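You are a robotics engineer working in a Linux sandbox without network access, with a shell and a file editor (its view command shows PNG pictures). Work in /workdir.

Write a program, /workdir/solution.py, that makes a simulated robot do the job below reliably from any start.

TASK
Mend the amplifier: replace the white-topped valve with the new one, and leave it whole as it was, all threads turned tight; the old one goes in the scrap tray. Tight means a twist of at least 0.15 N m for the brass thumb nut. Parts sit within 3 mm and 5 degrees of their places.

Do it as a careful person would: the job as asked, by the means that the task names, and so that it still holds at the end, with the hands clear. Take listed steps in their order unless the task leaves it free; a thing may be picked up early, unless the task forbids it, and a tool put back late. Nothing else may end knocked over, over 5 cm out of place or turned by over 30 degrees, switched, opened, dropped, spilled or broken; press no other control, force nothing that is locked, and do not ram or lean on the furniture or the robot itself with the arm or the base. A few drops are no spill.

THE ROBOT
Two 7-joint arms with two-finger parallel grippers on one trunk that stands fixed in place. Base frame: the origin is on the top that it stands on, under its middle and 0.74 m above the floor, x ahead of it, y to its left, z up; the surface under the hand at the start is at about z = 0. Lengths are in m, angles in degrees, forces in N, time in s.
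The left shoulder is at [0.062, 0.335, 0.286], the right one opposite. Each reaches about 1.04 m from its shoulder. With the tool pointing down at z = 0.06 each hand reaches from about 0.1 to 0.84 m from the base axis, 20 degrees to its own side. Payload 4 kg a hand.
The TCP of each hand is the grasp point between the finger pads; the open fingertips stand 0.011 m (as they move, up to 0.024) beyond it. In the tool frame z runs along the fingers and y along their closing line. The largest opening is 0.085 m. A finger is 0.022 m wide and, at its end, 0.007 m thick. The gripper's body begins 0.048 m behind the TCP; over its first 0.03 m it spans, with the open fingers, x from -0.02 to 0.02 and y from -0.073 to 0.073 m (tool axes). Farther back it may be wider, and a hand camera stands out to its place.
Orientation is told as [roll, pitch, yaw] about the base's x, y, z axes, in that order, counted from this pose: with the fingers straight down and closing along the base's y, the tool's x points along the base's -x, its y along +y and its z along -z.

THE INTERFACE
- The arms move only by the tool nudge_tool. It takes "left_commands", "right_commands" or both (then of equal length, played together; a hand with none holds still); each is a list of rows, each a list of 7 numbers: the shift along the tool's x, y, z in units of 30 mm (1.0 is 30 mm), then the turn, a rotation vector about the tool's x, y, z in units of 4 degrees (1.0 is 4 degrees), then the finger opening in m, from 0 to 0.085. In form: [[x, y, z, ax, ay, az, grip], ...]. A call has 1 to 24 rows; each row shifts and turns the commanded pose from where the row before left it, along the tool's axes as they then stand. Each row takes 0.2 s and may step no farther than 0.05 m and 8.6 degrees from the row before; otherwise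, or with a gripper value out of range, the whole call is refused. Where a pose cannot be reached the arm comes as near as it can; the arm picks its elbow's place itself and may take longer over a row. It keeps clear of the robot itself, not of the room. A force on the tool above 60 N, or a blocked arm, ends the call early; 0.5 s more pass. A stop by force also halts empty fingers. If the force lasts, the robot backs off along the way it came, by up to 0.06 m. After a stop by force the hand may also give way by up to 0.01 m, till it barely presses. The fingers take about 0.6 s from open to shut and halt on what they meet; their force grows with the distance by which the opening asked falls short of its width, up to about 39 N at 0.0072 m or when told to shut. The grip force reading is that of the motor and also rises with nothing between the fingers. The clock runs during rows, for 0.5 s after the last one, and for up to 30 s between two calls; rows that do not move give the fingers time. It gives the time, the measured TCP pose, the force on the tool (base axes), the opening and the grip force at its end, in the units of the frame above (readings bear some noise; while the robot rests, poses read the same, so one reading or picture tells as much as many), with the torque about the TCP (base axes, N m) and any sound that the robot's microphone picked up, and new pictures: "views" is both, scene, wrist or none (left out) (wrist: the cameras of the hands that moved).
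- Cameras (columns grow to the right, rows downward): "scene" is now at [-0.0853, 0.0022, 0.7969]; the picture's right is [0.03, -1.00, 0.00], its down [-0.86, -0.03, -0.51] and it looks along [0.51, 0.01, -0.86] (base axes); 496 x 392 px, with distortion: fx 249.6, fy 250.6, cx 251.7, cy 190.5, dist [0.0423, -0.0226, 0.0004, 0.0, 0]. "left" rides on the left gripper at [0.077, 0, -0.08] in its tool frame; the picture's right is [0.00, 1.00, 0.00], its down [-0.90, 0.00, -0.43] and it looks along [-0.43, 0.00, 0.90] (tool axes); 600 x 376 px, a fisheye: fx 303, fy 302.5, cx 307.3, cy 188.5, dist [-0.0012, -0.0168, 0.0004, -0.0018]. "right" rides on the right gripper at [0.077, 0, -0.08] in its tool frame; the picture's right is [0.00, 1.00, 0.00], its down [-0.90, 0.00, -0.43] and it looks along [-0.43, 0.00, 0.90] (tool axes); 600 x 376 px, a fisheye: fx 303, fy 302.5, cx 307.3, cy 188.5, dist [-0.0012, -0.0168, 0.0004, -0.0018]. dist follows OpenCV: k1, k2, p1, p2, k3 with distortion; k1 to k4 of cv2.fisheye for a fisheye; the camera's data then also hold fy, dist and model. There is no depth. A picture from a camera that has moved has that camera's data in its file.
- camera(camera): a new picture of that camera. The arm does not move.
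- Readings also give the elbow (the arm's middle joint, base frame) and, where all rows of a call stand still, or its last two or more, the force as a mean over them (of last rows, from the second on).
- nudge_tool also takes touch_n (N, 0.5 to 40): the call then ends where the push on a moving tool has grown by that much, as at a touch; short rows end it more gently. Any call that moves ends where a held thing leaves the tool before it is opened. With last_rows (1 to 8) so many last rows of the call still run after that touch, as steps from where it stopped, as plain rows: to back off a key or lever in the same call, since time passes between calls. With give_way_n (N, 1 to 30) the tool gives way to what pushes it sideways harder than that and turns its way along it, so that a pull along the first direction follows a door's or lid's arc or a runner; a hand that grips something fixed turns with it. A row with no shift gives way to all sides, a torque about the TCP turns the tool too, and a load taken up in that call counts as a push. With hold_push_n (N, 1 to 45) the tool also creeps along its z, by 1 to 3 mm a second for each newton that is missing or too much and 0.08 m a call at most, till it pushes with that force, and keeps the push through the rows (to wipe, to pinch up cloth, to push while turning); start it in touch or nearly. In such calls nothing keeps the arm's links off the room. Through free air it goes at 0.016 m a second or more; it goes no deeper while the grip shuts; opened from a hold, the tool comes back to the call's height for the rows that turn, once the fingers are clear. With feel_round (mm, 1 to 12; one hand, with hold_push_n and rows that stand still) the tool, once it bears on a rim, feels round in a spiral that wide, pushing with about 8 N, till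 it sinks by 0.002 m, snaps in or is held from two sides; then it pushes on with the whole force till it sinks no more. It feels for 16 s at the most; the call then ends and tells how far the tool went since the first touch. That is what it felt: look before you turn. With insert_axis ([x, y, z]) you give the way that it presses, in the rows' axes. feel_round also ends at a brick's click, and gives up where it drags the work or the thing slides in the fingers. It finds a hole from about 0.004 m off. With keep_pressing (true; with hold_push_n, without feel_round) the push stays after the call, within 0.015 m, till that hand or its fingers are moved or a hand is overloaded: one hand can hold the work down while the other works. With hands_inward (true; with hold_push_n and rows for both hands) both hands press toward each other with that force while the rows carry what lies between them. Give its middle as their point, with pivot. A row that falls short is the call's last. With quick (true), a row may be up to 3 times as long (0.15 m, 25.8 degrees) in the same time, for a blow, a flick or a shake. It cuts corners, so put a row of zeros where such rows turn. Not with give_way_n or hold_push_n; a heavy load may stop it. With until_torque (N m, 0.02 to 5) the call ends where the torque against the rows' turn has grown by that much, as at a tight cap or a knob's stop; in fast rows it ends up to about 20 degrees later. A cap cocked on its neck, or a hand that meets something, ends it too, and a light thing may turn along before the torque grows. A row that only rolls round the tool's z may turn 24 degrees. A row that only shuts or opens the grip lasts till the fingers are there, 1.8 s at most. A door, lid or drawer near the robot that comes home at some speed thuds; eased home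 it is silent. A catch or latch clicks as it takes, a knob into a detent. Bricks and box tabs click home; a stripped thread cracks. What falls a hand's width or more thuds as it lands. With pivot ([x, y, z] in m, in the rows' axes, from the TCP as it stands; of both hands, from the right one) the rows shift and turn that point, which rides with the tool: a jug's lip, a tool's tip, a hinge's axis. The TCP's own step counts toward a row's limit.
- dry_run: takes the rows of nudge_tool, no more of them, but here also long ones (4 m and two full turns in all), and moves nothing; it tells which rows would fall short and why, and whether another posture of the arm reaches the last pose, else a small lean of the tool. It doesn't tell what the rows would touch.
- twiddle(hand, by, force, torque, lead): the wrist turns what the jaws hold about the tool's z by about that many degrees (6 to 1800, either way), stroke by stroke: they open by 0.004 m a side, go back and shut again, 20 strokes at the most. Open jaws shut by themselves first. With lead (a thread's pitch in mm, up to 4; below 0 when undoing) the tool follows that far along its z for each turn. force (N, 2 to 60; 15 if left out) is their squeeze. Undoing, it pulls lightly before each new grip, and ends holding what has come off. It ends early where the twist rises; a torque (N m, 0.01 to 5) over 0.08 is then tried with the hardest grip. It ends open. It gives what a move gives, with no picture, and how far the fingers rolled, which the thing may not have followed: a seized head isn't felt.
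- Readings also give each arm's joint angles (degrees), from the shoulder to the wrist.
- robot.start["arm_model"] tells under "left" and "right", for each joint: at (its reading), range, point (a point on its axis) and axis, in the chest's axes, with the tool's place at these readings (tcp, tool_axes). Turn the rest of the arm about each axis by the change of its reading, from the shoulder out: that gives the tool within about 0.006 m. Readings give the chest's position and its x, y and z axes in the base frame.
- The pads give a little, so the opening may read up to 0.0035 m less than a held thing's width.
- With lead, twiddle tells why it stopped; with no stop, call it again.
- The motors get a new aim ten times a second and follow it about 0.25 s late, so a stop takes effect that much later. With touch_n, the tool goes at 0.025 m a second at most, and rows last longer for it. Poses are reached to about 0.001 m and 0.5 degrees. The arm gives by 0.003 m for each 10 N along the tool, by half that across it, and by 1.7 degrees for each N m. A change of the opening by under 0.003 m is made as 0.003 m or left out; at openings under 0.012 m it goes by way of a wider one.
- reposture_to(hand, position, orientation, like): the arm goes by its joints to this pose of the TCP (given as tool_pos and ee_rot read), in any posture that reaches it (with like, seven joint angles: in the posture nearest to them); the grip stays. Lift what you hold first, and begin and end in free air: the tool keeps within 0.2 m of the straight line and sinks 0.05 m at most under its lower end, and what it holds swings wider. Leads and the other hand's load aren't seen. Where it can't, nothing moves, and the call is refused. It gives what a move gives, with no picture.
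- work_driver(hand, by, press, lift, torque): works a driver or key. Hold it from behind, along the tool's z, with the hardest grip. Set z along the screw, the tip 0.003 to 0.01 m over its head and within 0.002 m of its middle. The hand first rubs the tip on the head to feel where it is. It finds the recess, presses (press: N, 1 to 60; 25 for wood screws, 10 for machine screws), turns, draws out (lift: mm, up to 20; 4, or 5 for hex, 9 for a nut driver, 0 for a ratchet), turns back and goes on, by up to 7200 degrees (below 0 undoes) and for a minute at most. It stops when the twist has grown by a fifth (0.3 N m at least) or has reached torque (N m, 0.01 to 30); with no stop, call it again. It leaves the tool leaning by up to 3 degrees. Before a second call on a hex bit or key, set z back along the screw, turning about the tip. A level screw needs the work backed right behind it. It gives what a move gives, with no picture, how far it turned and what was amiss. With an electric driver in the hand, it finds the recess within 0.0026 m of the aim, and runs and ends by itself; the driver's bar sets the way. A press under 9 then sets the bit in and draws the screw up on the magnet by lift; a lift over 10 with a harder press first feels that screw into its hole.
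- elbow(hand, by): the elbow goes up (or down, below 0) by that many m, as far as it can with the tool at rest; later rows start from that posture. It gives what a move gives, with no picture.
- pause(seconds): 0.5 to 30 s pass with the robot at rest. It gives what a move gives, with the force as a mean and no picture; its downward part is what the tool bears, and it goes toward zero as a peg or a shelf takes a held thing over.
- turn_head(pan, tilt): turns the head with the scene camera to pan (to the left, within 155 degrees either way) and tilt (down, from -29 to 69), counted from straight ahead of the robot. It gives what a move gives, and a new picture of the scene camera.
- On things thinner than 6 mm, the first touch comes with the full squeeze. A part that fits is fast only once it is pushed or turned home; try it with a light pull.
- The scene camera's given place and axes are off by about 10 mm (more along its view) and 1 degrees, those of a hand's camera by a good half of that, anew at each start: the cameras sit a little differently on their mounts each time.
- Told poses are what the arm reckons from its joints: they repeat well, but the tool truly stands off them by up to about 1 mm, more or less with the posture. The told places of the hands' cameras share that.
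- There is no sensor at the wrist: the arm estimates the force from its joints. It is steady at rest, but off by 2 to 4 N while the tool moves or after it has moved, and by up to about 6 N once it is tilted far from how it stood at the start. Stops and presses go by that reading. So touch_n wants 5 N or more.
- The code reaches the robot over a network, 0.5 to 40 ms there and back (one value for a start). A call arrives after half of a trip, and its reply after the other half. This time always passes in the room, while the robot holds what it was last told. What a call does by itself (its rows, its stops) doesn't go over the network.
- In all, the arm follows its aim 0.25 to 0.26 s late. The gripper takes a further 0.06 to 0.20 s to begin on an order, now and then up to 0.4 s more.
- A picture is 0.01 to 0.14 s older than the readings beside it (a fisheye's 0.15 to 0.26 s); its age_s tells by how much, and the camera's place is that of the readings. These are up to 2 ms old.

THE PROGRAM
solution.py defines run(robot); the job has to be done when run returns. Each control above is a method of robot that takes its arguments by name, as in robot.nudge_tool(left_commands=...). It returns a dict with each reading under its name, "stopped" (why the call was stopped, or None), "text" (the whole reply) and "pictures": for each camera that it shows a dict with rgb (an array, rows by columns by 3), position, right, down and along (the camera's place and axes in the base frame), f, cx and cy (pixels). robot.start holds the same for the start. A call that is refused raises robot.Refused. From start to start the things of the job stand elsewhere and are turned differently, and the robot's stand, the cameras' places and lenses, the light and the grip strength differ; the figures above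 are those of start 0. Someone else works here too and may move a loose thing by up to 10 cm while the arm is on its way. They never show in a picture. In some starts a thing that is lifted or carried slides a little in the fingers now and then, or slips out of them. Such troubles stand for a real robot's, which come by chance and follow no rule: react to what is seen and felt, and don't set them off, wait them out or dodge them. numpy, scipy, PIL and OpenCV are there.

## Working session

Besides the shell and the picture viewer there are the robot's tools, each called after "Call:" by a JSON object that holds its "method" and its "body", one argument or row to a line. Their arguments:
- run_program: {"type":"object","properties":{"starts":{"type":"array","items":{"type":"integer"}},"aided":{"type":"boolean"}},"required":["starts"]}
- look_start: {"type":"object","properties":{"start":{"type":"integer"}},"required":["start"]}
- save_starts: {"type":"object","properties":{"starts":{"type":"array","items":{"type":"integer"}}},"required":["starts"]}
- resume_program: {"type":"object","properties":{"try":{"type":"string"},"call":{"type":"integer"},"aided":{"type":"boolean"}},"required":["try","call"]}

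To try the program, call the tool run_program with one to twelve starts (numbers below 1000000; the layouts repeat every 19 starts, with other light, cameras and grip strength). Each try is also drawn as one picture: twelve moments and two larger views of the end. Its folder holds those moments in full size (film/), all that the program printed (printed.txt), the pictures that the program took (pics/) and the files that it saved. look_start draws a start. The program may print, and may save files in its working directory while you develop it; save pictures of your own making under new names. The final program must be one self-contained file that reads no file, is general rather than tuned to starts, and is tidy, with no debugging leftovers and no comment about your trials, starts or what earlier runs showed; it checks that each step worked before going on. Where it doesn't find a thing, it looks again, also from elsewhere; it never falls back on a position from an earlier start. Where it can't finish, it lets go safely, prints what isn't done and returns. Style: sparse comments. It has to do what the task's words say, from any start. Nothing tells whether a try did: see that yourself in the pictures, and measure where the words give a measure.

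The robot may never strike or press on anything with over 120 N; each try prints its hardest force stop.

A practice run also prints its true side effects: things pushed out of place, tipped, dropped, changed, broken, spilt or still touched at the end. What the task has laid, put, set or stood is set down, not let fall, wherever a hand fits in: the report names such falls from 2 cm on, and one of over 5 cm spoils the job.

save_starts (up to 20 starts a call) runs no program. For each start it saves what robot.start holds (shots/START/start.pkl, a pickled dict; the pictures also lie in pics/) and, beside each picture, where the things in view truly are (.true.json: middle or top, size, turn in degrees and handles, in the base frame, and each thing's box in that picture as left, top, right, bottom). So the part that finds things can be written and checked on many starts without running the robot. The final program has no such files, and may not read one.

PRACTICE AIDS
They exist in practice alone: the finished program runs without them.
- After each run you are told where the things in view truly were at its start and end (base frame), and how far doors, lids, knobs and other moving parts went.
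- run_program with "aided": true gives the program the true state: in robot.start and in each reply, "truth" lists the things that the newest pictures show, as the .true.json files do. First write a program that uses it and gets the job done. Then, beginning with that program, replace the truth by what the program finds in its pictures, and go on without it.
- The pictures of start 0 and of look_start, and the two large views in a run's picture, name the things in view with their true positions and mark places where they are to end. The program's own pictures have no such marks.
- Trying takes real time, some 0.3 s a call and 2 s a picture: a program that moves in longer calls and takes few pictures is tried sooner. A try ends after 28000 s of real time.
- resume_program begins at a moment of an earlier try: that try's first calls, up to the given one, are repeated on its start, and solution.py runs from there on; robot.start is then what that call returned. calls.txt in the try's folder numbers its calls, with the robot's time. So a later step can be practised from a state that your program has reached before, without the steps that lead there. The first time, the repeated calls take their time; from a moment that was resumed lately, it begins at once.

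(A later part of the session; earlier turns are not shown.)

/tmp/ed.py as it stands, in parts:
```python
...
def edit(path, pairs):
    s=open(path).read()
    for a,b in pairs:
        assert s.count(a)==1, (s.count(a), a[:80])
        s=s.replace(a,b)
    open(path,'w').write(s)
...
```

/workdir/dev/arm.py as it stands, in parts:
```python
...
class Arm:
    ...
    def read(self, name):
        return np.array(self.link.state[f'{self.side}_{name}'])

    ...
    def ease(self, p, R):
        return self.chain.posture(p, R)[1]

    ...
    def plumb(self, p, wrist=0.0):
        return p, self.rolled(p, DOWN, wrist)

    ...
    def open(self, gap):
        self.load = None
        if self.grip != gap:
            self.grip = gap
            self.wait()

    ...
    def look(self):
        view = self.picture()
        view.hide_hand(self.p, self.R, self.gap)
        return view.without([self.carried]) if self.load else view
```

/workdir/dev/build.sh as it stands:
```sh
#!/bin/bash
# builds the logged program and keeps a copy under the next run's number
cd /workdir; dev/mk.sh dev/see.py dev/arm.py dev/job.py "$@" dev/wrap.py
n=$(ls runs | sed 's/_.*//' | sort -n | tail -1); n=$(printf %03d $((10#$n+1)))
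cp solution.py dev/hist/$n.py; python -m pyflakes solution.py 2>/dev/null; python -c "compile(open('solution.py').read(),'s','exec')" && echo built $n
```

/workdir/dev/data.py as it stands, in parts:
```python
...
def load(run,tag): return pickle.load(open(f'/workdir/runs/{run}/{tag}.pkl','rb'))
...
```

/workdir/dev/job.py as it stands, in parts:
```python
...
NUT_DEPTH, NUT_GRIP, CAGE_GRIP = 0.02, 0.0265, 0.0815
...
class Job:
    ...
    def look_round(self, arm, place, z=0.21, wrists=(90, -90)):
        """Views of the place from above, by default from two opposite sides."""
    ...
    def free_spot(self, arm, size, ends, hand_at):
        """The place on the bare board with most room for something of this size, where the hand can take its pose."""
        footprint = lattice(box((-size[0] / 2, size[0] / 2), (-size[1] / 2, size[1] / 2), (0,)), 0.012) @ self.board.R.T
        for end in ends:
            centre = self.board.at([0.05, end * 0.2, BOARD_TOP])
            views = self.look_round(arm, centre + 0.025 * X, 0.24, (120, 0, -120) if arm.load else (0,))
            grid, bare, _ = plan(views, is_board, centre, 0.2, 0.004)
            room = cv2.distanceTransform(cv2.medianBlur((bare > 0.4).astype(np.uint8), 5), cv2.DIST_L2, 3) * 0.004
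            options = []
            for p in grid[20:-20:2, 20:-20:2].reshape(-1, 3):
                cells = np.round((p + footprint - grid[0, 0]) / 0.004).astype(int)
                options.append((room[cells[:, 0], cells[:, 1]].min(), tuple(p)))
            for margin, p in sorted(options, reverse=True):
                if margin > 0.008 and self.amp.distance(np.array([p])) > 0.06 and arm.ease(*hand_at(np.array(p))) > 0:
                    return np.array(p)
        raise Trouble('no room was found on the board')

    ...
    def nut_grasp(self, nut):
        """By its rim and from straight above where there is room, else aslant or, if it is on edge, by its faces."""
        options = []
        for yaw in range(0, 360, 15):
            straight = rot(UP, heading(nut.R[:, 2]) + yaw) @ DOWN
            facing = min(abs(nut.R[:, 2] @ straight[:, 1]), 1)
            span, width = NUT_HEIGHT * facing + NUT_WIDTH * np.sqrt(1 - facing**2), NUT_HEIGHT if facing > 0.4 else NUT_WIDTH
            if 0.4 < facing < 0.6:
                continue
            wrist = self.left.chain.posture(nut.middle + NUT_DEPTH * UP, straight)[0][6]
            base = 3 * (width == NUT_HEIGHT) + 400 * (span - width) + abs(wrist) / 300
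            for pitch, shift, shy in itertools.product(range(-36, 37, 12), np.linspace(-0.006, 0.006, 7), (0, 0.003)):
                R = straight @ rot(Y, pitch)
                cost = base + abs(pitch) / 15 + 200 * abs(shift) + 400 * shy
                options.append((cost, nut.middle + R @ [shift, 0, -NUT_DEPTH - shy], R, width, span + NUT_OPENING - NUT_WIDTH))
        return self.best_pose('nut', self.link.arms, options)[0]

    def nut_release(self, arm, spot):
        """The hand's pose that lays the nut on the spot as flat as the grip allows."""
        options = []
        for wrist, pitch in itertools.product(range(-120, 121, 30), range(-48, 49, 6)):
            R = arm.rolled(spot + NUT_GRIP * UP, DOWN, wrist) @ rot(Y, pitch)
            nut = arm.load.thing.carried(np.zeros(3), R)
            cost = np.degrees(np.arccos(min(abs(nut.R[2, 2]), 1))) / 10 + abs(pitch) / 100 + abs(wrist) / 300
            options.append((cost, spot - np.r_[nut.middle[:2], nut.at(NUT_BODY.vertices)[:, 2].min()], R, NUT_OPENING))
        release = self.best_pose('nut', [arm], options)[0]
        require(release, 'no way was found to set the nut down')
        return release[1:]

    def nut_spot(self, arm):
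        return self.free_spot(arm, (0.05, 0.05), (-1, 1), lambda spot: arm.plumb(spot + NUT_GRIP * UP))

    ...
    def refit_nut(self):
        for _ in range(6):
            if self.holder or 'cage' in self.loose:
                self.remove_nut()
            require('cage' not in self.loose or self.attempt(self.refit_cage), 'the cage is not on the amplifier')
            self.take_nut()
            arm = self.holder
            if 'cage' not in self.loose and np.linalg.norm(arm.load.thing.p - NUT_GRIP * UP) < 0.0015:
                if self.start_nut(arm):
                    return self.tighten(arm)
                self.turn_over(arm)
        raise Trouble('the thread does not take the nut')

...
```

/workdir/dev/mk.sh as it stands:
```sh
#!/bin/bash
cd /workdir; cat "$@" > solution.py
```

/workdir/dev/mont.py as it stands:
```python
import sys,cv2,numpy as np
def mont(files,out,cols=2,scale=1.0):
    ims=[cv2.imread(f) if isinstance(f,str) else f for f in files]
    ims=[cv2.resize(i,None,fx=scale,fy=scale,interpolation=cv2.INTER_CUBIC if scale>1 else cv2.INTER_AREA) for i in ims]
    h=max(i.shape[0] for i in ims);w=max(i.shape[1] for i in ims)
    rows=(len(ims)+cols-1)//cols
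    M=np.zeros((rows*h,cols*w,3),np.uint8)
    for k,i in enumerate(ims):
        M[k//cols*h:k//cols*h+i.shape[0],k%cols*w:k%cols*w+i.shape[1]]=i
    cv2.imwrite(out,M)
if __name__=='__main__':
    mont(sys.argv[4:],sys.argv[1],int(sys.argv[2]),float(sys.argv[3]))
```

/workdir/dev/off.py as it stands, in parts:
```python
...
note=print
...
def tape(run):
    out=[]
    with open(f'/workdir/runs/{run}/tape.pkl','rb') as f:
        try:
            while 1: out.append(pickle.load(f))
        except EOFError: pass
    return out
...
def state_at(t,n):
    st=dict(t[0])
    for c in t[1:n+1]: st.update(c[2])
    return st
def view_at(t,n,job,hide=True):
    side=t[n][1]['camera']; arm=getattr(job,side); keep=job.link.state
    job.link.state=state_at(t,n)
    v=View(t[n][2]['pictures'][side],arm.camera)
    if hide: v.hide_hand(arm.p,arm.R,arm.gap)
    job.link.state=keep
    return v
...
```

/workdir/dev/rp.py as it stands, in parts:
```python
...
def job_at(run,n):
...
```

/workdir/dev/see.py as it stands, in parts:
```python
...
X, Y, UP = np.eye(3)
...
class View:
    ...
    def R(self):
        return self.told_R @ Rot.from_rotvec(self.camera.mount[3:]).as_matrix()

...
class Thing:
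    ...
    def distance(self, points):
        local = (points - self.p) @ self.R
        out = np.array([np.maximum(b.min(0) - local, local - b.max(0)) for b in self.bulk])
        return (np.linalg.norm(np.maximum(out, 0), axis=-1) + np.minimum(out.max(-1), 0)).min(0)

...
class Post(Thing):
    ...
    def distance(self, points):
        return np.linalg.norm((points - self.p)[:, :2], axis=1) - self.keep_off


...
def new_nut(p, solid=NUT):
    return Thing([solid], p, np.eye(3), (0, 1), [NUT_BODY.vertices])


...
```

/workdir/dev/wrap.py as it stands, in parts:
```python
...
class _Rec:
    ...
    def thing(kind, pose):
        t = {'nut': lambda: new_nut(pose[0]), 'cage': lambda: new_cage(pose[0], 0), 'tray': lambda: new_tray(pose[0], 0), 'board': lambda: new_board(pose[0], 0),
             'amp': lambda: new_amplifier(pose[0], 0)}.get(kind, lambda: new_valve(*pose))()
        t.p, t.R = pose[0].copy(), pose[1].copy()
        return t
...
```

```bash
cd /workdir && sed -n 400,705p dev/see.py; cat dev/rp.py; cat /tmp/ed.py; cat dev/stats.py
```

```text
# ---------------------------------------------------------------- the things of the job

BOARD_TOP, CHASSIS_TOP, PLATE_TOP, CAGE_TOP, STUD_TOP = 0.009, 0.065, 0.069, 0.145, 0.159
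TRAY_FLOOR, TRAY_RIM = 0.013, 0.033
NUT_WIDTH, NUT_HEIGHT, NUT_PITCH, NUT_TURNS = 0.0252, 0.013, 0.0008, 6.0
CAGE_WIDTH, CAGE_LENGTH, CAGE_HEIGHT, SLOT_PITCH = 0.05, 0.118, 0.08, 0.0072
CAGE_HALF = np.array([CAGE_WIDTH, CAGE_LENGTH, CAGE_HEIGHT]) / 2
BASE_WIDTH, GLASS_WIDTH, VALVE_LENGTH, VALVE_MIDDLE, VALVE_SEAT = 0.032, 0.0287, 0.083, 0.04, 0.055
SOCKETS = -0.034 * Y, 0.034 * Y

BOARD = Solid(box((-0.13, 0.13), (-0.28, 0.28), (0, BOARD_TOP)), is_board, is_wood, 0.012)
CHASSIS = Solid(box((-0.0415, 0.1096), (-0.116, 0.116), (0.02, CHASSIS_TOP)), is_red, is_board, 0.006)
PANEL = Solid(box((-0.0415, -0.02), (-0.105, 0.105), (0.056,)), is_red, is_wood, 0.008)
NUT = Solid(lathe((NUT_HEIGHT, 0.0124)), is_brass, is_anything, 0.002, 30)
NUT_FACE = Solid(NUT.vertices, is_brass_or_white, is_anything, 0.002, 8, brass_tone)
NUT_BODY = Solid(lathe((0, 0.0124), (NUT_HEIGHT, 0.0124)), is_brass_or_white, lambda c: 1 - is_brass(c), 0.002, 8, brass_tone)
CAGE = Solid(box((-1, 1), (-1, 1), (0, 2)) * CAGE_HALF, is_grey, lambda c: 1 - is_grey(c), 0.003, 10)
LID = Solid(CAGE.vertices[1::2], is_grey, is_anything, 0.003, 10)
TRAY = Solid(box((-0.0435, 0.0435), (-0.061, 0.061), (TRAY_RIM,)), is_anything, is_ground, 0.004, 25)
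DOME = [(0.0687 + 0.0143 * np.sin(a), 0.0143 * np.cos(a)) for a in np.linspace(0, 1.5, 6)]
BASE = Solid(lathe((0.014, 0.016), (0.034, 0.016)), is_dark, is_ground, 0.0015, 7, shadeless_tone)
PINS = Solid(lathe((0.003, 0.0098), (0.014, 0.0098)), is_part, is_ground, 0.002, 7, shadeless_tone)
GLASS = Solid(lathe((0.034, 0.0143), *DOME), lambda c: 1 - is_board(c), is_ground, 0.002, 7, shadeless_tone)
RAISED_BASE = Solid(BASE.vertices, lambda c: 1 - is_lit(c), is_lit, 0.001, 20)
SPIGOT = Solid(lathe((0, 0.003), (0.002, 0.004), (0.014, 0.004)), lambda c: 1 - is_lit(c), is_lit, 0.001, 20)
KEY_STRIPE, SOCKET_MARK = np.linspace((0.018, 0.016), (0.031, 0.016), 8), np.linspace((0.014, 0.0172), (0.014, 0.0205), 8)


Face = namedtuple('Face', 'normal across slots plain')
LID_FACE = Face(UP, Y, box((-0.01, 0, 0.01), np.outer((-1, 1), 0.016 + SLOT_PITCH * np.arange(6)).ravel(), (CAGE_HEIGHT,)),
                box((-0.014, -0.008, 0.008, 0.014), np.linspace(-0.008, 0.008, 6), (CAGE_HEIGHT,)))
CAGE_FACES = [LID_FACE, LID_FACE._replace(normal=-UP)] + [
    Face(R[:, 0], R[:, 1], *(box((out,), SLOT_PITCH * np.arange(-n, n + 1), zs) @ R.T for zs in ((0.02, 0.04, 0.06), (0.005, 0.075))))
    for R, out, n in zip(Rot.from_rotvec(np.outer((0, 90, 180, 270), UP), degrees=True).as_matrix(), [*CAGE_HALF[:2]] * 2, (7, 2) * 2)]
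CAGE_EDGES = np.vstack([np.roll(box((-1, 1), (-1, 1), (-0.9, -0.3, 0.3, 0.9)), k, 1) for k in range(3)])


def new_board(p, yaw):
    return Thing([BOARD], np.r_[p[:2], 0], rot(UP, yaw), bulk=[BOARD.vertices])


def new_amplifier(p, yaw):
    """Its origin is under the stud and its x axis points away from the knobs."""
    return Thing([CHASSIS, PANEL], np.r_[p[:2], 0], rot(UP, yaw),
                 bulk=[box((-0.053, 0.11), (-0.115, 0.115), (0, CHASSIS_TOP)),
                       box((-0.022, 0.022), (-0.057, 0.057), (0, PLATE_TOP)),
                       box((-0.003, 0.003), (-0.003, 0.003), (0, STUD_TOP)),
                       box((0.056, 0.088), (0.027, 0.093), (0, 0.124)),
                       box((0.046, 0.098), (0.036, 0.084), (0, 0.115)),
                       box((0.057, 0.087), (-0.057, -0.003), (0, 0.11)),
                       box((0.046, 0.098), (-0.05, -0.01), (0, 0.103)),
                       box((0.06, 0.082), (-0.101, -0.079), (0, 0.114))])


def new_nut(p, solid=NUT):
    return Thing([solid], p, np.eye(3), (0, 1), [NUT_BODY.vertices])


def nut_on_rim(p, yaw):
    R = axes(rot(UP, yaw) @ X, UP)
    return Thing([NUT_BODY], p + NUT_WIDTH / 2 * UP - NUT_HEIGHT / 2 * R[:, 2], R, bulk=[NUT_BODY.vertices])


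def new_cage(p, yaw):
    return Thing([CAGE], p, rot(UP, yaw), bulk=[CAGE.vertices])


def tumbled_cage(middle, R):
    return Thing([CAGE], middle - CAGE_HEIGHT / 2 * R[:, 2], R, range(6), [CAGE.vertices])


def new_tray(p, yaw):
    return Thing([TRAY], np.r_[p[:2], 0], rot(UP, yaw), bulk=[box((-0.0425, 0.0425), (-0.06, 0.06), (0, TRAY_RIM))])


def new_valve(p, R):
    """Its origin is the spigot's tip, its z axis points to the dome and its x axis to the key, once that is known."""
    return Thing([PINS, BASE, GLASS], p, R, range(6), [box((-0.0143, 0.0143), (-0.0143, 0.0143), (0, VALVE_LENGTH)),
                                                       box((-0.016, 0.016), (-0.016, 0.016), (0.014, 0.034))])


def balance(camera, views, board):
    """Sets the camera's gain from the colours on the two sides of the board's edge."""
    marks = [(v, *edges(v, board, BOARD, 2.5)[1:]) for v in views]
    inner, outer = (np.median(np.vstack([sample(v.raw, uv + k * n) for v, uv, n in marks]), 0) for k in (-6, 6))
    camera.gain = (np.array([115, 114, 103]) / np.sqrt(inner * outer)).astype(np.float32)


def floor_under(points, *things):
    """The height of the upright things' tops, or of the bench, at each point's place."""
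    tops = [np.zeros(len(points))]
    for thing in things:
        local = (points - thing.p) @ thing.R
        for low, high in ((part.min(0), part.max(0)) for part in thing.bulk):
            tops.append((thing.p[2] + high[2]) * np.all(((local > low - 0.001) & (local < high + 0.001))[:, :2], axis=1))
    return np.max(tops, 0)


def spot_board(view):
    def is_blue_or_red(c):
        return np.maximum(ramp(ratio(c, 2, 0), -0.2, -0.05) * ramp(light(c), 150, 120), is_red(c))

    score, p, yaw = locate([view], is_blue_or_red, np.array([0.35, 0, BOARD_TOP]), 0.45, (0.25, 0.55), (0.285, 0.585), 0.006, 4)
    return new_board(p, yaw) if score > 0.55 else None


def spot_amplifier(view, near, yaw):
    centre = np.r_[near[:2], CHASSIS_TOP]
    score, p, found = locate([view], is_red, centre, 0.16, (0.15, 0.23), (0.154, 0.234), 0.003, 3)
    yaw += wrap(found - yaw, 180)
    return new_amplifier(p - rot(UP, yaw) @ X * 0.034, yaw) if score > 0.15 else None


def spot_nut(views, near, supports):
    """Fits it flat and on its rim, at each height where something is there to bear it."""
    best = 0.0, None, views
    for floor in {0.0} | {thing.p[2] + part[:, 2].max() for thing in supports for part in thing.bulk}:
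        clear = [view.without([thing.above(floor + NUT_HEIGHT) for thing in supports]) for view in views]
        for view in clear:
            score, p, _ = locate([view], is_brass, np.r_[near[:2], floor + NUT_HEIGHT], 0.2, (0.014, 0.014), (0.034, 0.034), step=180)
            p = np.r_[p[:2], floor]
            if score > 0.5 and floor in floor_under(p + box((-0.005, 0.005), (-0.005, 0.005), (0,)), *supports):
                for nut in fits_round(clear, [new_nut(p, NUT_FACE)] + [nut_on_rim(p, yaw) for yaw in (0, 60, 120)], 0.004):
                    best = max(best, (borne_out(clear, nut), nut, clear), key=lambda option: option[0])
    return best[1] and best_borne_out(best[2], [best[1]], near, 0.5)


def cage_guesses(views, near, others):
    """Boxes that fill the grey patches which the other things do not account for, climbed to from random poses."""
    def merit(places, turns, blur):
        total = 0
        for view, grey in zip(views, greys):
            grey = cv2.GaussianBlur(grey, (0, 0), blur)
            inner, outer = (sample(grey, view.project(places[:, None] + CAGE_EDGES * (CAGE_HALF + d) @ turns.swapaxes(1, 2)))
                            for d in (-0.0005 - 0.001 * blur, 0.002 + 0.001 * blur))
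            facing = (CAGE_EDGES * ((view.t - places)[:, None] @ turns) > CAGE_HALF) & (np.abs(CAGE_EDGES) == 1)
            total += inner.mean(1) - np.average(outer, 1, (facing.sum(2) == 1) + 1e-9)
        return total

    greys = []
    for view in views:
        grey = is_grey(view.colour(np.indices(view.open.shape[::-1]).T))
        greys.append((view.open * (grey * view.without(others).open + grey - 1)).astype(np.float32))
    places = np.r_[near[:2], 0] + lattice(box((-0.22, 0.22), (-0.22, 0.22), (0.025, 0.16)), 0.01)
    filled = sum(sample(cv2.GaussianBlur(grey, (0, 0), 16), view.project(places)) for view, grey in zip(views, greys))
    places = places[RANDOM.choice(np.argsort(-filled)[:400], 6000)]
    turns = Rot.from_quat(RANDOM.normal(size=(6000, 4))).as_matrix()
    for keep, blur in ((200, 6), (100, 4), (40, 2.5), (12, 1.5)):
        best = np.argsort(-merit(places, turns, blur))[:keep]
        places, turns = places[best], turns[best]
        for _ in range(6):
            steps = RANDOM.normal(size=(12, keep, 6)) * np.linspace(0, blur, 12)[:, None, None]
            places = (places + 0.001 * steps[..., :3]).reshape(-1, 3)
            turns = Rot.from_rotvec(0.025 * steps[..., 3:].reshape(-1, 3)).as_matrix() @ np.tile(turns, (12, 1, 1))
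            best = merit(places, turns, blur).reshape(12, keep).argmax(0) * keep + np.arange(keep)
            places, turns = places[best], turns[best]
    return [tumbled_cage(*pose) for pose in zip(places, turns)]


def slotting(view, cage, face):
    """How squarely the view has that face, and how much more striped it is where it has slots than where it is plain."""
    def stripes(points):
        uv = view.project(cage.at(points[:, None] + np.outer((-0.5, 0, 0.5), SLOT_PITCH * face.across)))
        return np.mean(np.abs(light(view.colour(uv)) @ [0.5, -1, 0.5]) * view.shows(uv).all(1)) + 2

    facing = unit(view.t - cage.at(face.slots.mean(0))) @ cage.R @ face.normal
    return max(facing, 0), np.log(stripes(face.slots) / stripes(face.plain))


def spot_cage(views, near, known, others, board):
    """However it lies: its slots tell it from other grey things, and its lid from its open side."""
    def lid_shows(cage):
        seen = [slotting(view, cage, LID_FACE) for view in views]
        return sum(facing * (excess - 0.7) for facing, excess in seen) + 0.15 * cage.R[:, 2] @ known.R[:, 2]

    def slotted(cage):
        return max(np.prod(slotting(view, cage, face)) for view in views for face in CAGE_FACES)

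    options = []
    for guess in cage_guesses(views, near, others) + [tumbled_cage(known.middle, known.R)]:
        fit(views, [guess], (5, 3, 2.5))
        options.append(max((tumbled_cage(guess.middle, guess.R @ rot(X, turn)) for turn in (0, 180)), key=lid_shows))
    cage = max(options, key=lambda cage: borne_out(views, cage) + 0.2 * slotted(cage))
    note('cage', cage.middle, cage.R[:, 2], cage.yaw, borne_out(views, cage), slotted(cage), lid_shows(cage))
    upright = new_cage(np.r_[cage.middle[:2], floor_under(cage.middle[None], board)], cage.yaw)
    fit(views, [upright], (5, 3, 2.5))
    note('upright', upright.p, borne_out(views, upright))
    if cage.R[2, 2] > 0.99 and abs(cage.p[2] - upright.p[2]) < 0.005 and borne_out(views, upright) > borne_out(views, cage) - 0.1:
        cage = upright
    return best_borne_out(views, [cage], near, 0.35) if slotted(cage) > (1.2 if apart(cage.middle, near) < CLOSE else 0.7) else None


def is_seated(views, cage):
    """Whether the rim of the cage's lid shows at this place."""
    lid = Thing([LID], cage.p, cage.R, (0, 1, 2, 5))
    fit(views, [lid], (5, 3, 2.5))
    note('lid', lid.p - cage.p, lid.yaw - cage.yaw, borne_out(views, lid))
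    return borne_out(views, lid) > 0.37 and np.linalg.norm(lid.p - cage.p) < 0.006


def spot_tray(view, near):
    score, p, yaw = locate([view], is_part, np.r_[near[:2], 0.027], 0.25, (0.08, 0.115), (0.09, 0.125), 0.003, 5)
    return new_tray(p, yaw) if score > 0.45 else None


def settle(valve, ground):
    """Lays the valve down as it would rest on the ground, the bench or a step between them."""
    h = np.r_[0.003, np.linspace(0.014, 0.074, 31)]
    radius = np.where(h < 0.01, 0.0098, np.where(h < 0.0341, 0.016, 0.0143))
    lowest = radius + floor_under(valve.at(h[:, None] * UP), ground)
    height, slope = min(((lowest - s * (h - VALVE_MIDDLE)).max(), s) for s in np.linspace(-0.3, 0.3, 61))
    middle = np.r_[valve.at(VALVE_MIDDLE * UP)[:2], height]
    valve.R = axes(unit(valve.R[:, 2] * [1, 1, 0]) + slope * UP, UP)
    valve.p = middle - VALVE_MIDDLE * valve.R[:, 2]


def surface(views, valve, points, normals):
    """The colours at those of the valve's points that face a camera."""
    seen = [(v, v.project(valve.at(points[unit(normals) @ valve.R.T @ unit(v.t - valve.p) > 0.3]))) for v in views]
    return np.vstack([v.colour(uv)[v.shows(uv)] for v, uv in seen] + [np.zeros(3)])


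def brownness(views, valve, low, high):
    rings = lathe(*((h, 0.015) for h in np.linspace(low, high, 6)))
    return np.median(ratio(surface(views, valve, rings, rings * [1, 1, 0]), 0, 1))


def top_level(views, valve):
    """How light the valve's dome is."""
    rings = lathe(*DOME[1:])
    return np.median(light(surface(views, valve, rings, rings - DOME[0][0] * UP)))


def fit_lying_valve(views, middle, axis, ground):
    """Fits it either way round; the brown base tells which is right."""
    options = []
    for way in (axis, -axis):
        valve = new_valve(middle - VALVE_MIDDLE * way, axes(way, UP))
        valve.free = [0, 1, 5]
        for reaches in ((12, 8), (5, 3), (2.5,)):
            settle(valve, ground)
            support = fit(views, [valve], reaches)
        lead = brownness(views, valve, 0.016, 0.032) - brownness(views, valve, 0.04, 0.07)
        options.append((lead + 0.002 * support[BASE] / len(views), valve))
    return max(options, key=lambda option: option[0])[1]


def spot_valve(views, near, board):
    spots = [locate([view], is_dark, np.r_[near[:2], 0.021], 0.22, (0.064, 0.016), (0.095, 0.04)) for view in views]
    note('valve spots', [round(float(s[0]), 2) for s in spots])
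    options = [fit_lying_valve(views, p, rot(UP, yaw) @ X, board) for score, p, yaw in spots if score > 0.6]
    return best_borne_out(views, options, near, 0.25)


def spot_valve_on_chassis(views, near, amp):
    deck = Thing([], amp.p, amp.R, bulk=amp.bulk[:2])
    score, p, yaw = locate(views, is_dark, amp.at([0.02, 0, CHASSIS_TOP + 0.016]), 0.12, (0.064, 0.016), (0.095, 0.04))
    note('on chassis', score, p - amp.p, yaw)
    found = score > 0.5 and floor_under(p[None], deck) > 0
    return best_borne_out(views, [fit_lying_valve(views, p, rot(UP, yaw) @ X, deck)] if found else [], near, 0.1)


def see_through(views, points):
    """The share of the points behind which the chassis, the board or the bench shows."""
    uvs = [(view, view.project(points)) for view in views]
    return np.mean(np.concatenate([is_ground(view.colour(uv))[view.shows(uv)] for view, uv in uvs] + [[1.0]]))


def still_there(view, thing, within=0.006):
    """Whether a look from close by shows the thing where it is thought to be."""
    seen = copy.copy(thing)
    fit([view], [seen], (20, 12, 6, 3))
    note('close', seen.p - thing.p, seen.yaw - thing.yaw, borne_out([view], seen))
    return apart(seen.p, thing.p) < within and borne_out([view], seen) > 0.15


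def holds_valve(view, tray):
    """Whether the dark base of a valve shows inside the tray."""
    points = tray.at(box(np.arange(-0.034, 0.035, 0.002), np.arange(-0.05, 0.051, 0.002), (TRAY_FLOOR + BASE_WIDTH / 2,)))
    uv = view.project(points.reshape(35, 51, 3))
    dark = (1 - is_lit(view.colour(uv))) * view.shows(uv)
    note('dark in tray', cv2.blur(dark, (8, 8), borderType=cv2.BORDER_CONSTANT).max())
    return cv2.blur(dark, (8, 8), borderType=cv2.BORDER_CONSTANT).max() > 0.85


def line_angle(views, valve, profile, contrast):
    """Where round the valve a white line of that profile runs, in degrees from its x axis; None if it is not seen."""
    angles = np.arange(0, 360, 2)
    normals = np.array([rot(UP, a) @ X for a in angles])
    points = valve.at(normals[:, None] * profile[:, 1:] + profile[:, :1] * UP)
    best = contrast, None
    for view in views:
        uv = view.project(points)
        level = np.percentile(light(view.colour(uv)), 30, axis=1)
        level = (np.roll(level, 1) + level + np.roll(level, -1)) / 3
        facing = np.sum(normals @ valve.R.T * unit(view.t - points[:, 0]), 1)
        ridge = level - np.maximum(np.roll(level, 7), np.roll(level, -7))
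        ridge *= (facing > 0.4) * (view.shows(uv).mean(1) > 0.7)
        if ridge.max() > best[0]:
            around = np.arange(-5, 6)
            weight = np.maximum(ridge[(np.argmax(ridge) + around) % len(angles)] - ridge.max() / 2, 0)
            best = ridge.max(), wrap(angles[np.argmax(ridge)] + 2 * (weight @ around) / weight.sum())
    note('ridge', np.array(best))
    return best[1]
# replay helpers: the job object of a run as it stood at a call, using that run's own solution
exec(open('/workdir/dev/off.py').read())
import os,glob
note=lambda *a:None
def job_at(run,n):
    src=open(f'/workdir/runs/{run}/solution.py').read() if os.path.exists(f'/workdir/runs/{run}/solution.py') else open(f'/workdir/dev/hist/{run[:3]}.py').read()
    g={'note':lambda *a:None,'print':lambda *a:None}; exec(src.split('# ======== dev wrapper')[0],g)
    old=g['Job'](Fake(run,n))
    try:
        for st in ['survey','remove_nut','remove_cage','scrap_old_valve','fit_new_valve','square_new_valve','refit_cage','refit_nut','finish','withdraw']:
            if hasattr(old,st): old.attempt(getattr(old,st))
    except End: pass
    j=Job(Fake(run,n)); j.link.state=old.link.state
    j.board=new_board(old.board.p,old.board.yaw); j.amp=new_amplifier(old.amp.p,old.amp.yaw)
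    for k in ('socket','stand','nut_out'): setattr(j,k,getattr(old,k,None))
    if j.socket is not None: j.socket=min(SOCKETS,key=lambda s:np.linalg.norm(s-j.socket))
    def conv(name,t):
        new={'nut':lambda:new_nut(t.p),'cage':lambda:new_cage(t.p,0),'tray':lambda:new_tray(t.p,0)}.get(name,lambda:new_valve(t.p,t.R))()
        new.p,new.R=t.p,t.R
        return new
    j.loose={k:conv(k,t) for k,t in old.loose.items()}
    for a,b in zip(j.link.arms,old.link.arms):
        a.camera.mount,a.camera.gain=b.camera.mount,b.camera.gain
        if b.load: a.load=Load(b.load.name,conv(b.load.name,b.load.thing),b.load.width)
    return j
def look_at(run,n,j=None):
    t=tape(run); j=j or job_at(run,n-1); arm=getattr(j,t[n][1]['camera']); j.link.state=state_at(t,n)
    v=view_at(t,n,j)
    return j,(v.without([arm.carried]) if arm.load else v)
def grid(ims,c):
    while len(ims)%c: ims.append(ims[0]*0)
    cv2.imwrite('/workdir/v/a.png',np.vstack([np.hstack(ims[i:i+c]) for i in range(0,len(ims),c)]))
def snapjob(name):
    d=pickle.load(open(f'/workdir/dev/snaps/{name}.pkl','rb')); j=Job(Fake(name.rsplit('_',1)[0],1))
    j.board=new_board(d['board'][0],0); j.board.R=d['board'][1]; j.amp=new_amplifier(d['amp'][0],0); j.amp.R=d['amp'][1]
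    for a,(m,g,_) in zip(j.link.arms,d['arms']): a.camera.mount,a.camera.gain=m,g
    for k,(p,R) in d['loose'].items():
        t={'nut':lambda:new_nut(p),'cage':lambda:new_cage(p,0),'tray':lambda:new_tray(p,0)}.get(k,lambda:new_valve(p,R))(); t.p,t.R=p,R; j.loose[k]=t
    return j
def wire(im,v,thing,k,boxes,col=(0,255,0)):
    for b in boxes:
        lo,hi=b.min(0),b.max(0)
        for i in range(3):
            for s in itertools.product((0,1),repeat=2):
                a=np.zeros(3); o=[x for x in range(3) if x!=i]
                for x,ss in zip(o,s): a[x]=(lo,hi)[ss][x]
                pts=np.repeat(a[None],12,0); pts[:,i]=np.linspace(lo[i],hi[i],12)
                cv2.polylines(im,[np.round((v.project(thing.at(pts))+0.5)*k-0.5).astype(np.int32)],False,col,1)
import re
def edit(path, pairs):
    s=open(path).read()
    for a,b in pairs:
        assert s.count(a)==1, (s.count(a), a[:80])
        s=s.replace(a,b)
    open(path,'w').write(s)
def between(path, a, b):
    s=open(path).read(); i=s.index(a); j=s.index(b,i+1)
    return s[i:j]
import sys,re,glob,numpy as np,collections
D=collections.defaultdict(list)
num=lambda l:[float(x) for x in re.findall(r'-?\d+\.?\d*(?:e-?\d+)?',l.replace('float32','').replace('float64',''))]
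for pat in sys.argv[1:]:
  for f in sorted(glob.glob(f'/workdir/runs/{pat}*/log.txt')):
    L=open(f).read().split('\n'); ctx=''; best=None; run=f.split('/')[-2]
    for l in L:
        if re.match(r'\d+ ',l): ctx=l; continue
        v=num(l); add=lambda k,x:D[k].append((x,run+':'+ctx.split(' ')[0]))
        if l.startswith('best ['): best=v[4]
        elif l.startswith('found '): add('share '+re.match(r'found ([a-z ]+)',l)[1],best)
        elif l.startswith('amp ['): add('share amp',best)
        elif l.startswith('valve ['): add('share valve close',best)
        elif l.startswith('close ['):
            k='tray' if 'scrap' in ctx else 'cage' if 'cage' in ctx else 'nut'
            add('close shift '+k,np.hypot(v[0],v[1])*1000); add('close share '+k,v[-1])
        elif l.startswith('cage gaps'): add('gaps on' if v[0]<0.35 else 'gaps off',v[0])
        elif l.startswith('cage ['): add('cage share',v[7]); add('cage slotted',v[8])
        elif l.startswith('lid ['): add('lid share',v[-1]); add('lid off',np.linalg.norm(v[:3])*1000)
        elif l.startswith('nut ['): add('nut on' if v[-1]>0.4 else 'nut off',v[-1])
        elif l.startswith('domes'): add('dome ratio',v[1]/v[0]); add('dome white',v[1])
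        elif l.startswith('red behind'): add('behind stands' if v[0]<0.3 else 'behind empty',v[0])
        elif l.startswith('top level'): add(re.match(r'[a-z ]+',l)[0],v[0])
        elif l.startswith('dark in'): add('dark in tray',v[0])
        elif l.startswith('amp still'): add('amp still',v[0])
        elif l.startswith('nut out'): add('nut out',v[0])
        elif l.startswith('lying place'): add('lying place',v[0])
        elif l.startswith('ridge'): add('ridge seated' if 'key_error' in ctx else 'ridge held',v[0])
        elif l.startswith('held'): add('held support',num(l.split('] ')[2])[-2] if 0 else num(l)[-5])
        elif l.startswith('calibrate'): add('cal board',v[0]); add('cal chassis',v[1]); add('cal nut',v[3])
for k in sorted(D):
    x=sorted(D[k]); print(f'{k:22s} n={len(x):3d} min {x[0][0]:.2f} ({x[0][1]}) 10% {x[len(x)//10][0]:.2f} med {x[len(x)//2][0]:.2f} max {x[-1][0]:.2f} ({x[-1][1]})')
```

```bash
cd /workdir && python - <<'E'
exec(open('/tmp/ed.py').read())
edit('dev/job.py',[
("""                options.append((room[cells[:, 0], cells[:, 1]].min(), tuple(p)))
            for margin, p in sorted(options, reverse=True):
                if margin > 0.008 and self.amp.distance(np.array([p])) > 0.06 and arm.ease(*hand_at(np.array(p))) > 0:
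                    return np.array(p)
""","""                margin = room[cells[:, 0], cells[:, 1]].min()
                if margin > 0.008 and self.amp.distance(p[None]) > 0.06:
                    options.append((min(margin, 0.05 * arm.ease(*hand_at(p))), tuple(p)))
            merit, p = max(options, default=(0, None))
            note('free spot', merit, p and np.array(p) - self.amp.p)
            if merit > 0:
                return np.array(p)
"""),
("cost = base + abs(pitch) / 15 + 200","cost = base + abs(pitch) / 6 + 200"),
("""            if 'cage' not in self.loose and np.linalg.norm(arm.load.thing.p - NUT_GRIP * UP) < 0.0015:
""","""            nut = arm.load.thing
            if 'cage' not in self.loose and np.linalg.norm(nut.p - NUT_GRIP * UP) < 0.0015 and abs(nut.R[2, 2]) > 0.997:
"""),
])
E
cat dev/off.py; ls runs | tail -13; grep -n "free_spot" runs/100_start165/log.txt | head
```

```text
import sys,pickle,cv2,numpy as np
sys.path.insert(0,'/workdir/dev')
from mont import mont
np.set_printoptions(precision=4,suppress=True,linewidth=200)
note=print
for _f in ('see','arm','job'): exec(compile(open(f'/workdir/dev/{_f}.py').read(),_f+'.py','exec'))
def tape(run):
    out=[]
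    with open(f'/workdir/runs/{run}/tape.pkl','rb') as f:
        try:
            while 1: out.append(pickle.load(f))
        except EOFError: pass
    return out
class End(BaseException): pass
class Fake:
    class Refused(Exception): pass
    def __init__(s,run,upto=10**9):
        s.t=tape(run); s.start=s.t[0]; s.n=0; s.upto=upto
    def __getattr__(s,name):
        def call(**kw):
            s.n+=1
            if s.n>=len(s.t) or s.n>s.upto: raise End
            if s.t[s.n][0]!=name: print('mismatch',s.n,name,s.t[s.n][0]); raise End
            return s.t[s.n][2]
        return call
def state_at(t,n):
    st=dict(t[0])
    for c in t[1:n+1]: st.update(c[2])
    return st
def view_at(t,n,job,hide=True):
    side=t[n][1]['camera']; arm=getattr(job,side); keep=job.link.state
    job.link.state=state_at(t,n)
    v=View(t[n][2]['pictures'][side],arm.camera)
    if hide: v.hide_hand(arm.p,arm.R,arm.gap)
    job.link.state=keep
    return v
def draw(view,things,k=3,crop=None,reach=2.5,mask=True,gamma=0.7):
    im=np.clip(view.raw*view.camera.gain,0,255); im=(255*(im/255)**gamma).astype(np.uint8)[...,::-1].copy()
    if mask: im[view.open==0]=im[view.open==0]//2+np.uint8([0,0,60])
    im=cv2.resize(im,None,fx=k,fy=k,interpolation=cv2.INTER_CUBIC)
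    P=lambda q:tuple(int(x) for x in np.round((q+0.5)*k-0.5))
    for t in things:
        for s in t.solids:
            for q in view.project(t.at(s.outline((view.t-t.p)@t.R)[0])): cv2.circle(im,P(q),1,(0,0,255),-1)
            for q in edges(view,t,s,reach)[1]: cv2.circle(im,P(q),1,(0,255,0),-1)
    if crop is not None:
        c,r=crop; x,y=P(view.project(np.array(c))); r*=k
        im=cv2.copyMakeBorder(im,r,r,r,r,0)[max(y,0):max(y,0)+2*r,max(x,0):max(x,0)+2*r]
    return im
099_start156
100_start157
100_start158
100_start159
100_start160
100_start161
100_start162
100_start163
100_start164
100_start165
100_start166
100_start167
100_start168
68:50 94.5 free_spot.look_round.cross.travel L19  [331.8,-225.6,237.6] [-0.1,-0.5,115.7] F[0.2,1.0,-0.7] g85.2 q[64,47,2,48,-1,86,1] 
69:51 95.6 free_spot.look_round.look.picture R {'seconds': 0.5} [213.5,-272.5,775.7] [-49.9,-27.0,89.2] F[-1.1,0.9,-1.8] g85.2 q[18,-28,1,48,-2,105,-122] 
70:52  free_spot.look_round.look.picture L 
147:109 241.7 free_spot.look_round.cross.travel L7  [330.3,-225.3,239.3] [0.2,-0.2,115.5] F[-0.6,0.6,-0.1] g44.1 q[65,46,4,48,-3,86,2] 
148:110 242.7 free_spot.look_round.look.picture R {'seconds': 0.5} [213.5,-272.4,775.7] [-49.9,-27.0,89.2] F[-1.1,0.7,-1.6] g85.2 q[18,-28,1,48,-2,105,-122] 
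149:111  free_spot.look_round.look.picture L 
199:148 315.5 free_spot.look_round.cross.travel L13  [368.5,89.4,242.1] [0.0,-0.1,142.2] F[-0.2,1.3,-0.4] g38.4 q[37,15,-1,101,0,64,-0] 
200:149 316.5 free_spot.look_round.look.picture R {'seconds': 0.5} [213.5,-272.4,775.7] [-49.9,-27.0,89.2] F[-1.2,0.9,-1.8] g85.2 q[18,-28,1,48,-2,105,-122] 
201:150  free_spot.look_round.look.picture L 
630:434 779.7 free_spot.look_round.cross.travel L15  [329.7,-225.7,245.9] [-0.3,0.1,-124.5] F[0.3,1.0,-1.7] g25.5 q[65,46,2,47,-2,87,-119] 
```

```bash
cd /workdir && cat > /tmp/t1.py <<'E'
exec(open('/workdir/dev/rp.py').read())
import re,time
for run in sys.argv[1:]:
    L=open(f'/workdir/runs/{run}/log.txt').read().split('\n')
    ns=[int(l.split()[0]) for l in L if re.match(r'\d+  free_spot.look_round.look.picture',l)]
    t=tape(run); j=job_at(run,ns[0]-1)
    out=run
    for n,what in ((ns[0],'nut'),):
        j.link.state=state_at(t,n); v=view_at(t,n,j); j.look_round=lambda *a,**k:[v]
        got=[]; note=lambda *a:got.append(a)
        t0=time.process_time()
        s=j.nut_spot(j.left)
        g=j.nut_grasp(new_nut(s))
        print(run,j.amp.p[:2].round(3),'spot',(s-j.amp.p)[:2].round(3),'merit',round(got[0][1],3),'ease L',round(j.left.ease(*j.left.plumb(s+NUT_GRIP*UP)),2),'grasp',g[0].side,g[2][:,2].round(2),round(time.process_time()-t0,1))
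E
(python /tmp/t1.py 100_start1{57,58,59,60,61,62,63,64,65,66} > /tmp/o1 2>&1 &  python /tmp/t1.py 100_start16{7,8} 099_start1{50,51,52,53,54,55,56} > /tmp/o2 2>&1; wait); cat /tmp/o1 /tmp/o2
```

```text
100_start157 [ 0.32  -0.009] spot [ 0.074 -0.192] merit 0.05 ease L 1 grasp left [ 0.  0. -1.] 0.1
100_start158 [ 0.223 -0.011] spot [ 0.115 -0.233] merit 0.015 ease L 1 grasp left [ 0.  0. -1.] 0.1
100_start159 [0.27  0.041] spot [ 0.075 -0.192] merit 0.05 ease L 1 grasp left [ 0.  0. -1.] 0.1
100_start160 [0.27 0.04] spot [ 0.074 -0.192] merit 0.05 ease L 1 grasp left [ 0.  0. -1.] 0.1
100_start161 [ 0.221 -0.009] spot [ 0.075 -0.192] merit 0.05 ease L 1 grasp left [ 0.  0. -1.] 0.1
100_start162 [0.271 0.04 ] spot [ 0.074 -0.192] merit 0.05 ease L 1 grasp left [ 0.  0. -1.] 0.1
100_start163 [ 0.271 -0.06 ] spot [ 0.09  -0.176] merit 0.038 ease L 1 grasp left [ 0.  0. -1.] 0.1
100_start164 [ 0.221 -0.009] spot [ 0.099 -0.176] merit 0.031 ease L 1 grasp left [ 0.  0. -1.] 0.1
100_start165 [ 0.271 -0.11 ] spot [ 0.082 -0.176] merit 0.026 ease L 0.88 grasp left [ 0.  0. -1.] 0.3
100_start166 [0.272 0.041] spot [ 0.083 -0.183] merit 0.042 ease L 1 grasp left [ 0.  0. -1.] 0.1
100_start167 [0.271 0.039] spot [ 0.09  -0.176] merit 0.038 ease L 1 grasp left [ 0.  0. -1.] 0.1
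100_start168 [0.27 0.04] spot [ 0.074 -0.192] merit 0.05 ease L 1 grasp left [ 0.  0. -1.] 0.1
099_start150 [ 0.321 -0.009] spot [ 0.075 -0.192] merit 0.05 ease L 1 grasp left [ 0.  0. -1.] 0.1
099_start151 [ 0.221 -0.01 ] spot [ 0.098 -0.176] merit 0.031 ease L 1 grasp left [ 0.  0. -1.] 0.1
099_start152 [ 0.321 -0.011] spot [ 0.082 -0.2  ] merit 0.044 ease L 1 grasp left [ 0.  0. -1.] 0.1
099_start153 [0.322 0.09 ] spot [ 0.074 -0.192] merit 0.05 ease L 1 grasp left [ 0.  0. -1.] 0.1
099_start154 [0.272 0.041] spot [ 0.074 -0.192] merit 0.05 ease L 1 grasp left [ 0.  0. -1.] 0.1
099_start155 [ 0.222 -0.01 ] spot [ 0.075 -0.191] merit 0.05 ease L 1 grasp left [ 0.  0. -1.] 0.1
099_start156 [ 0.321 -0.009] spot [ 0.075 -0.192] merit 0.05 ease L 1 grasp left [ 0.  0. -1.] 0.1
```

```bash
cd /workdir && dev/build.sh
```

```text
built 101
```

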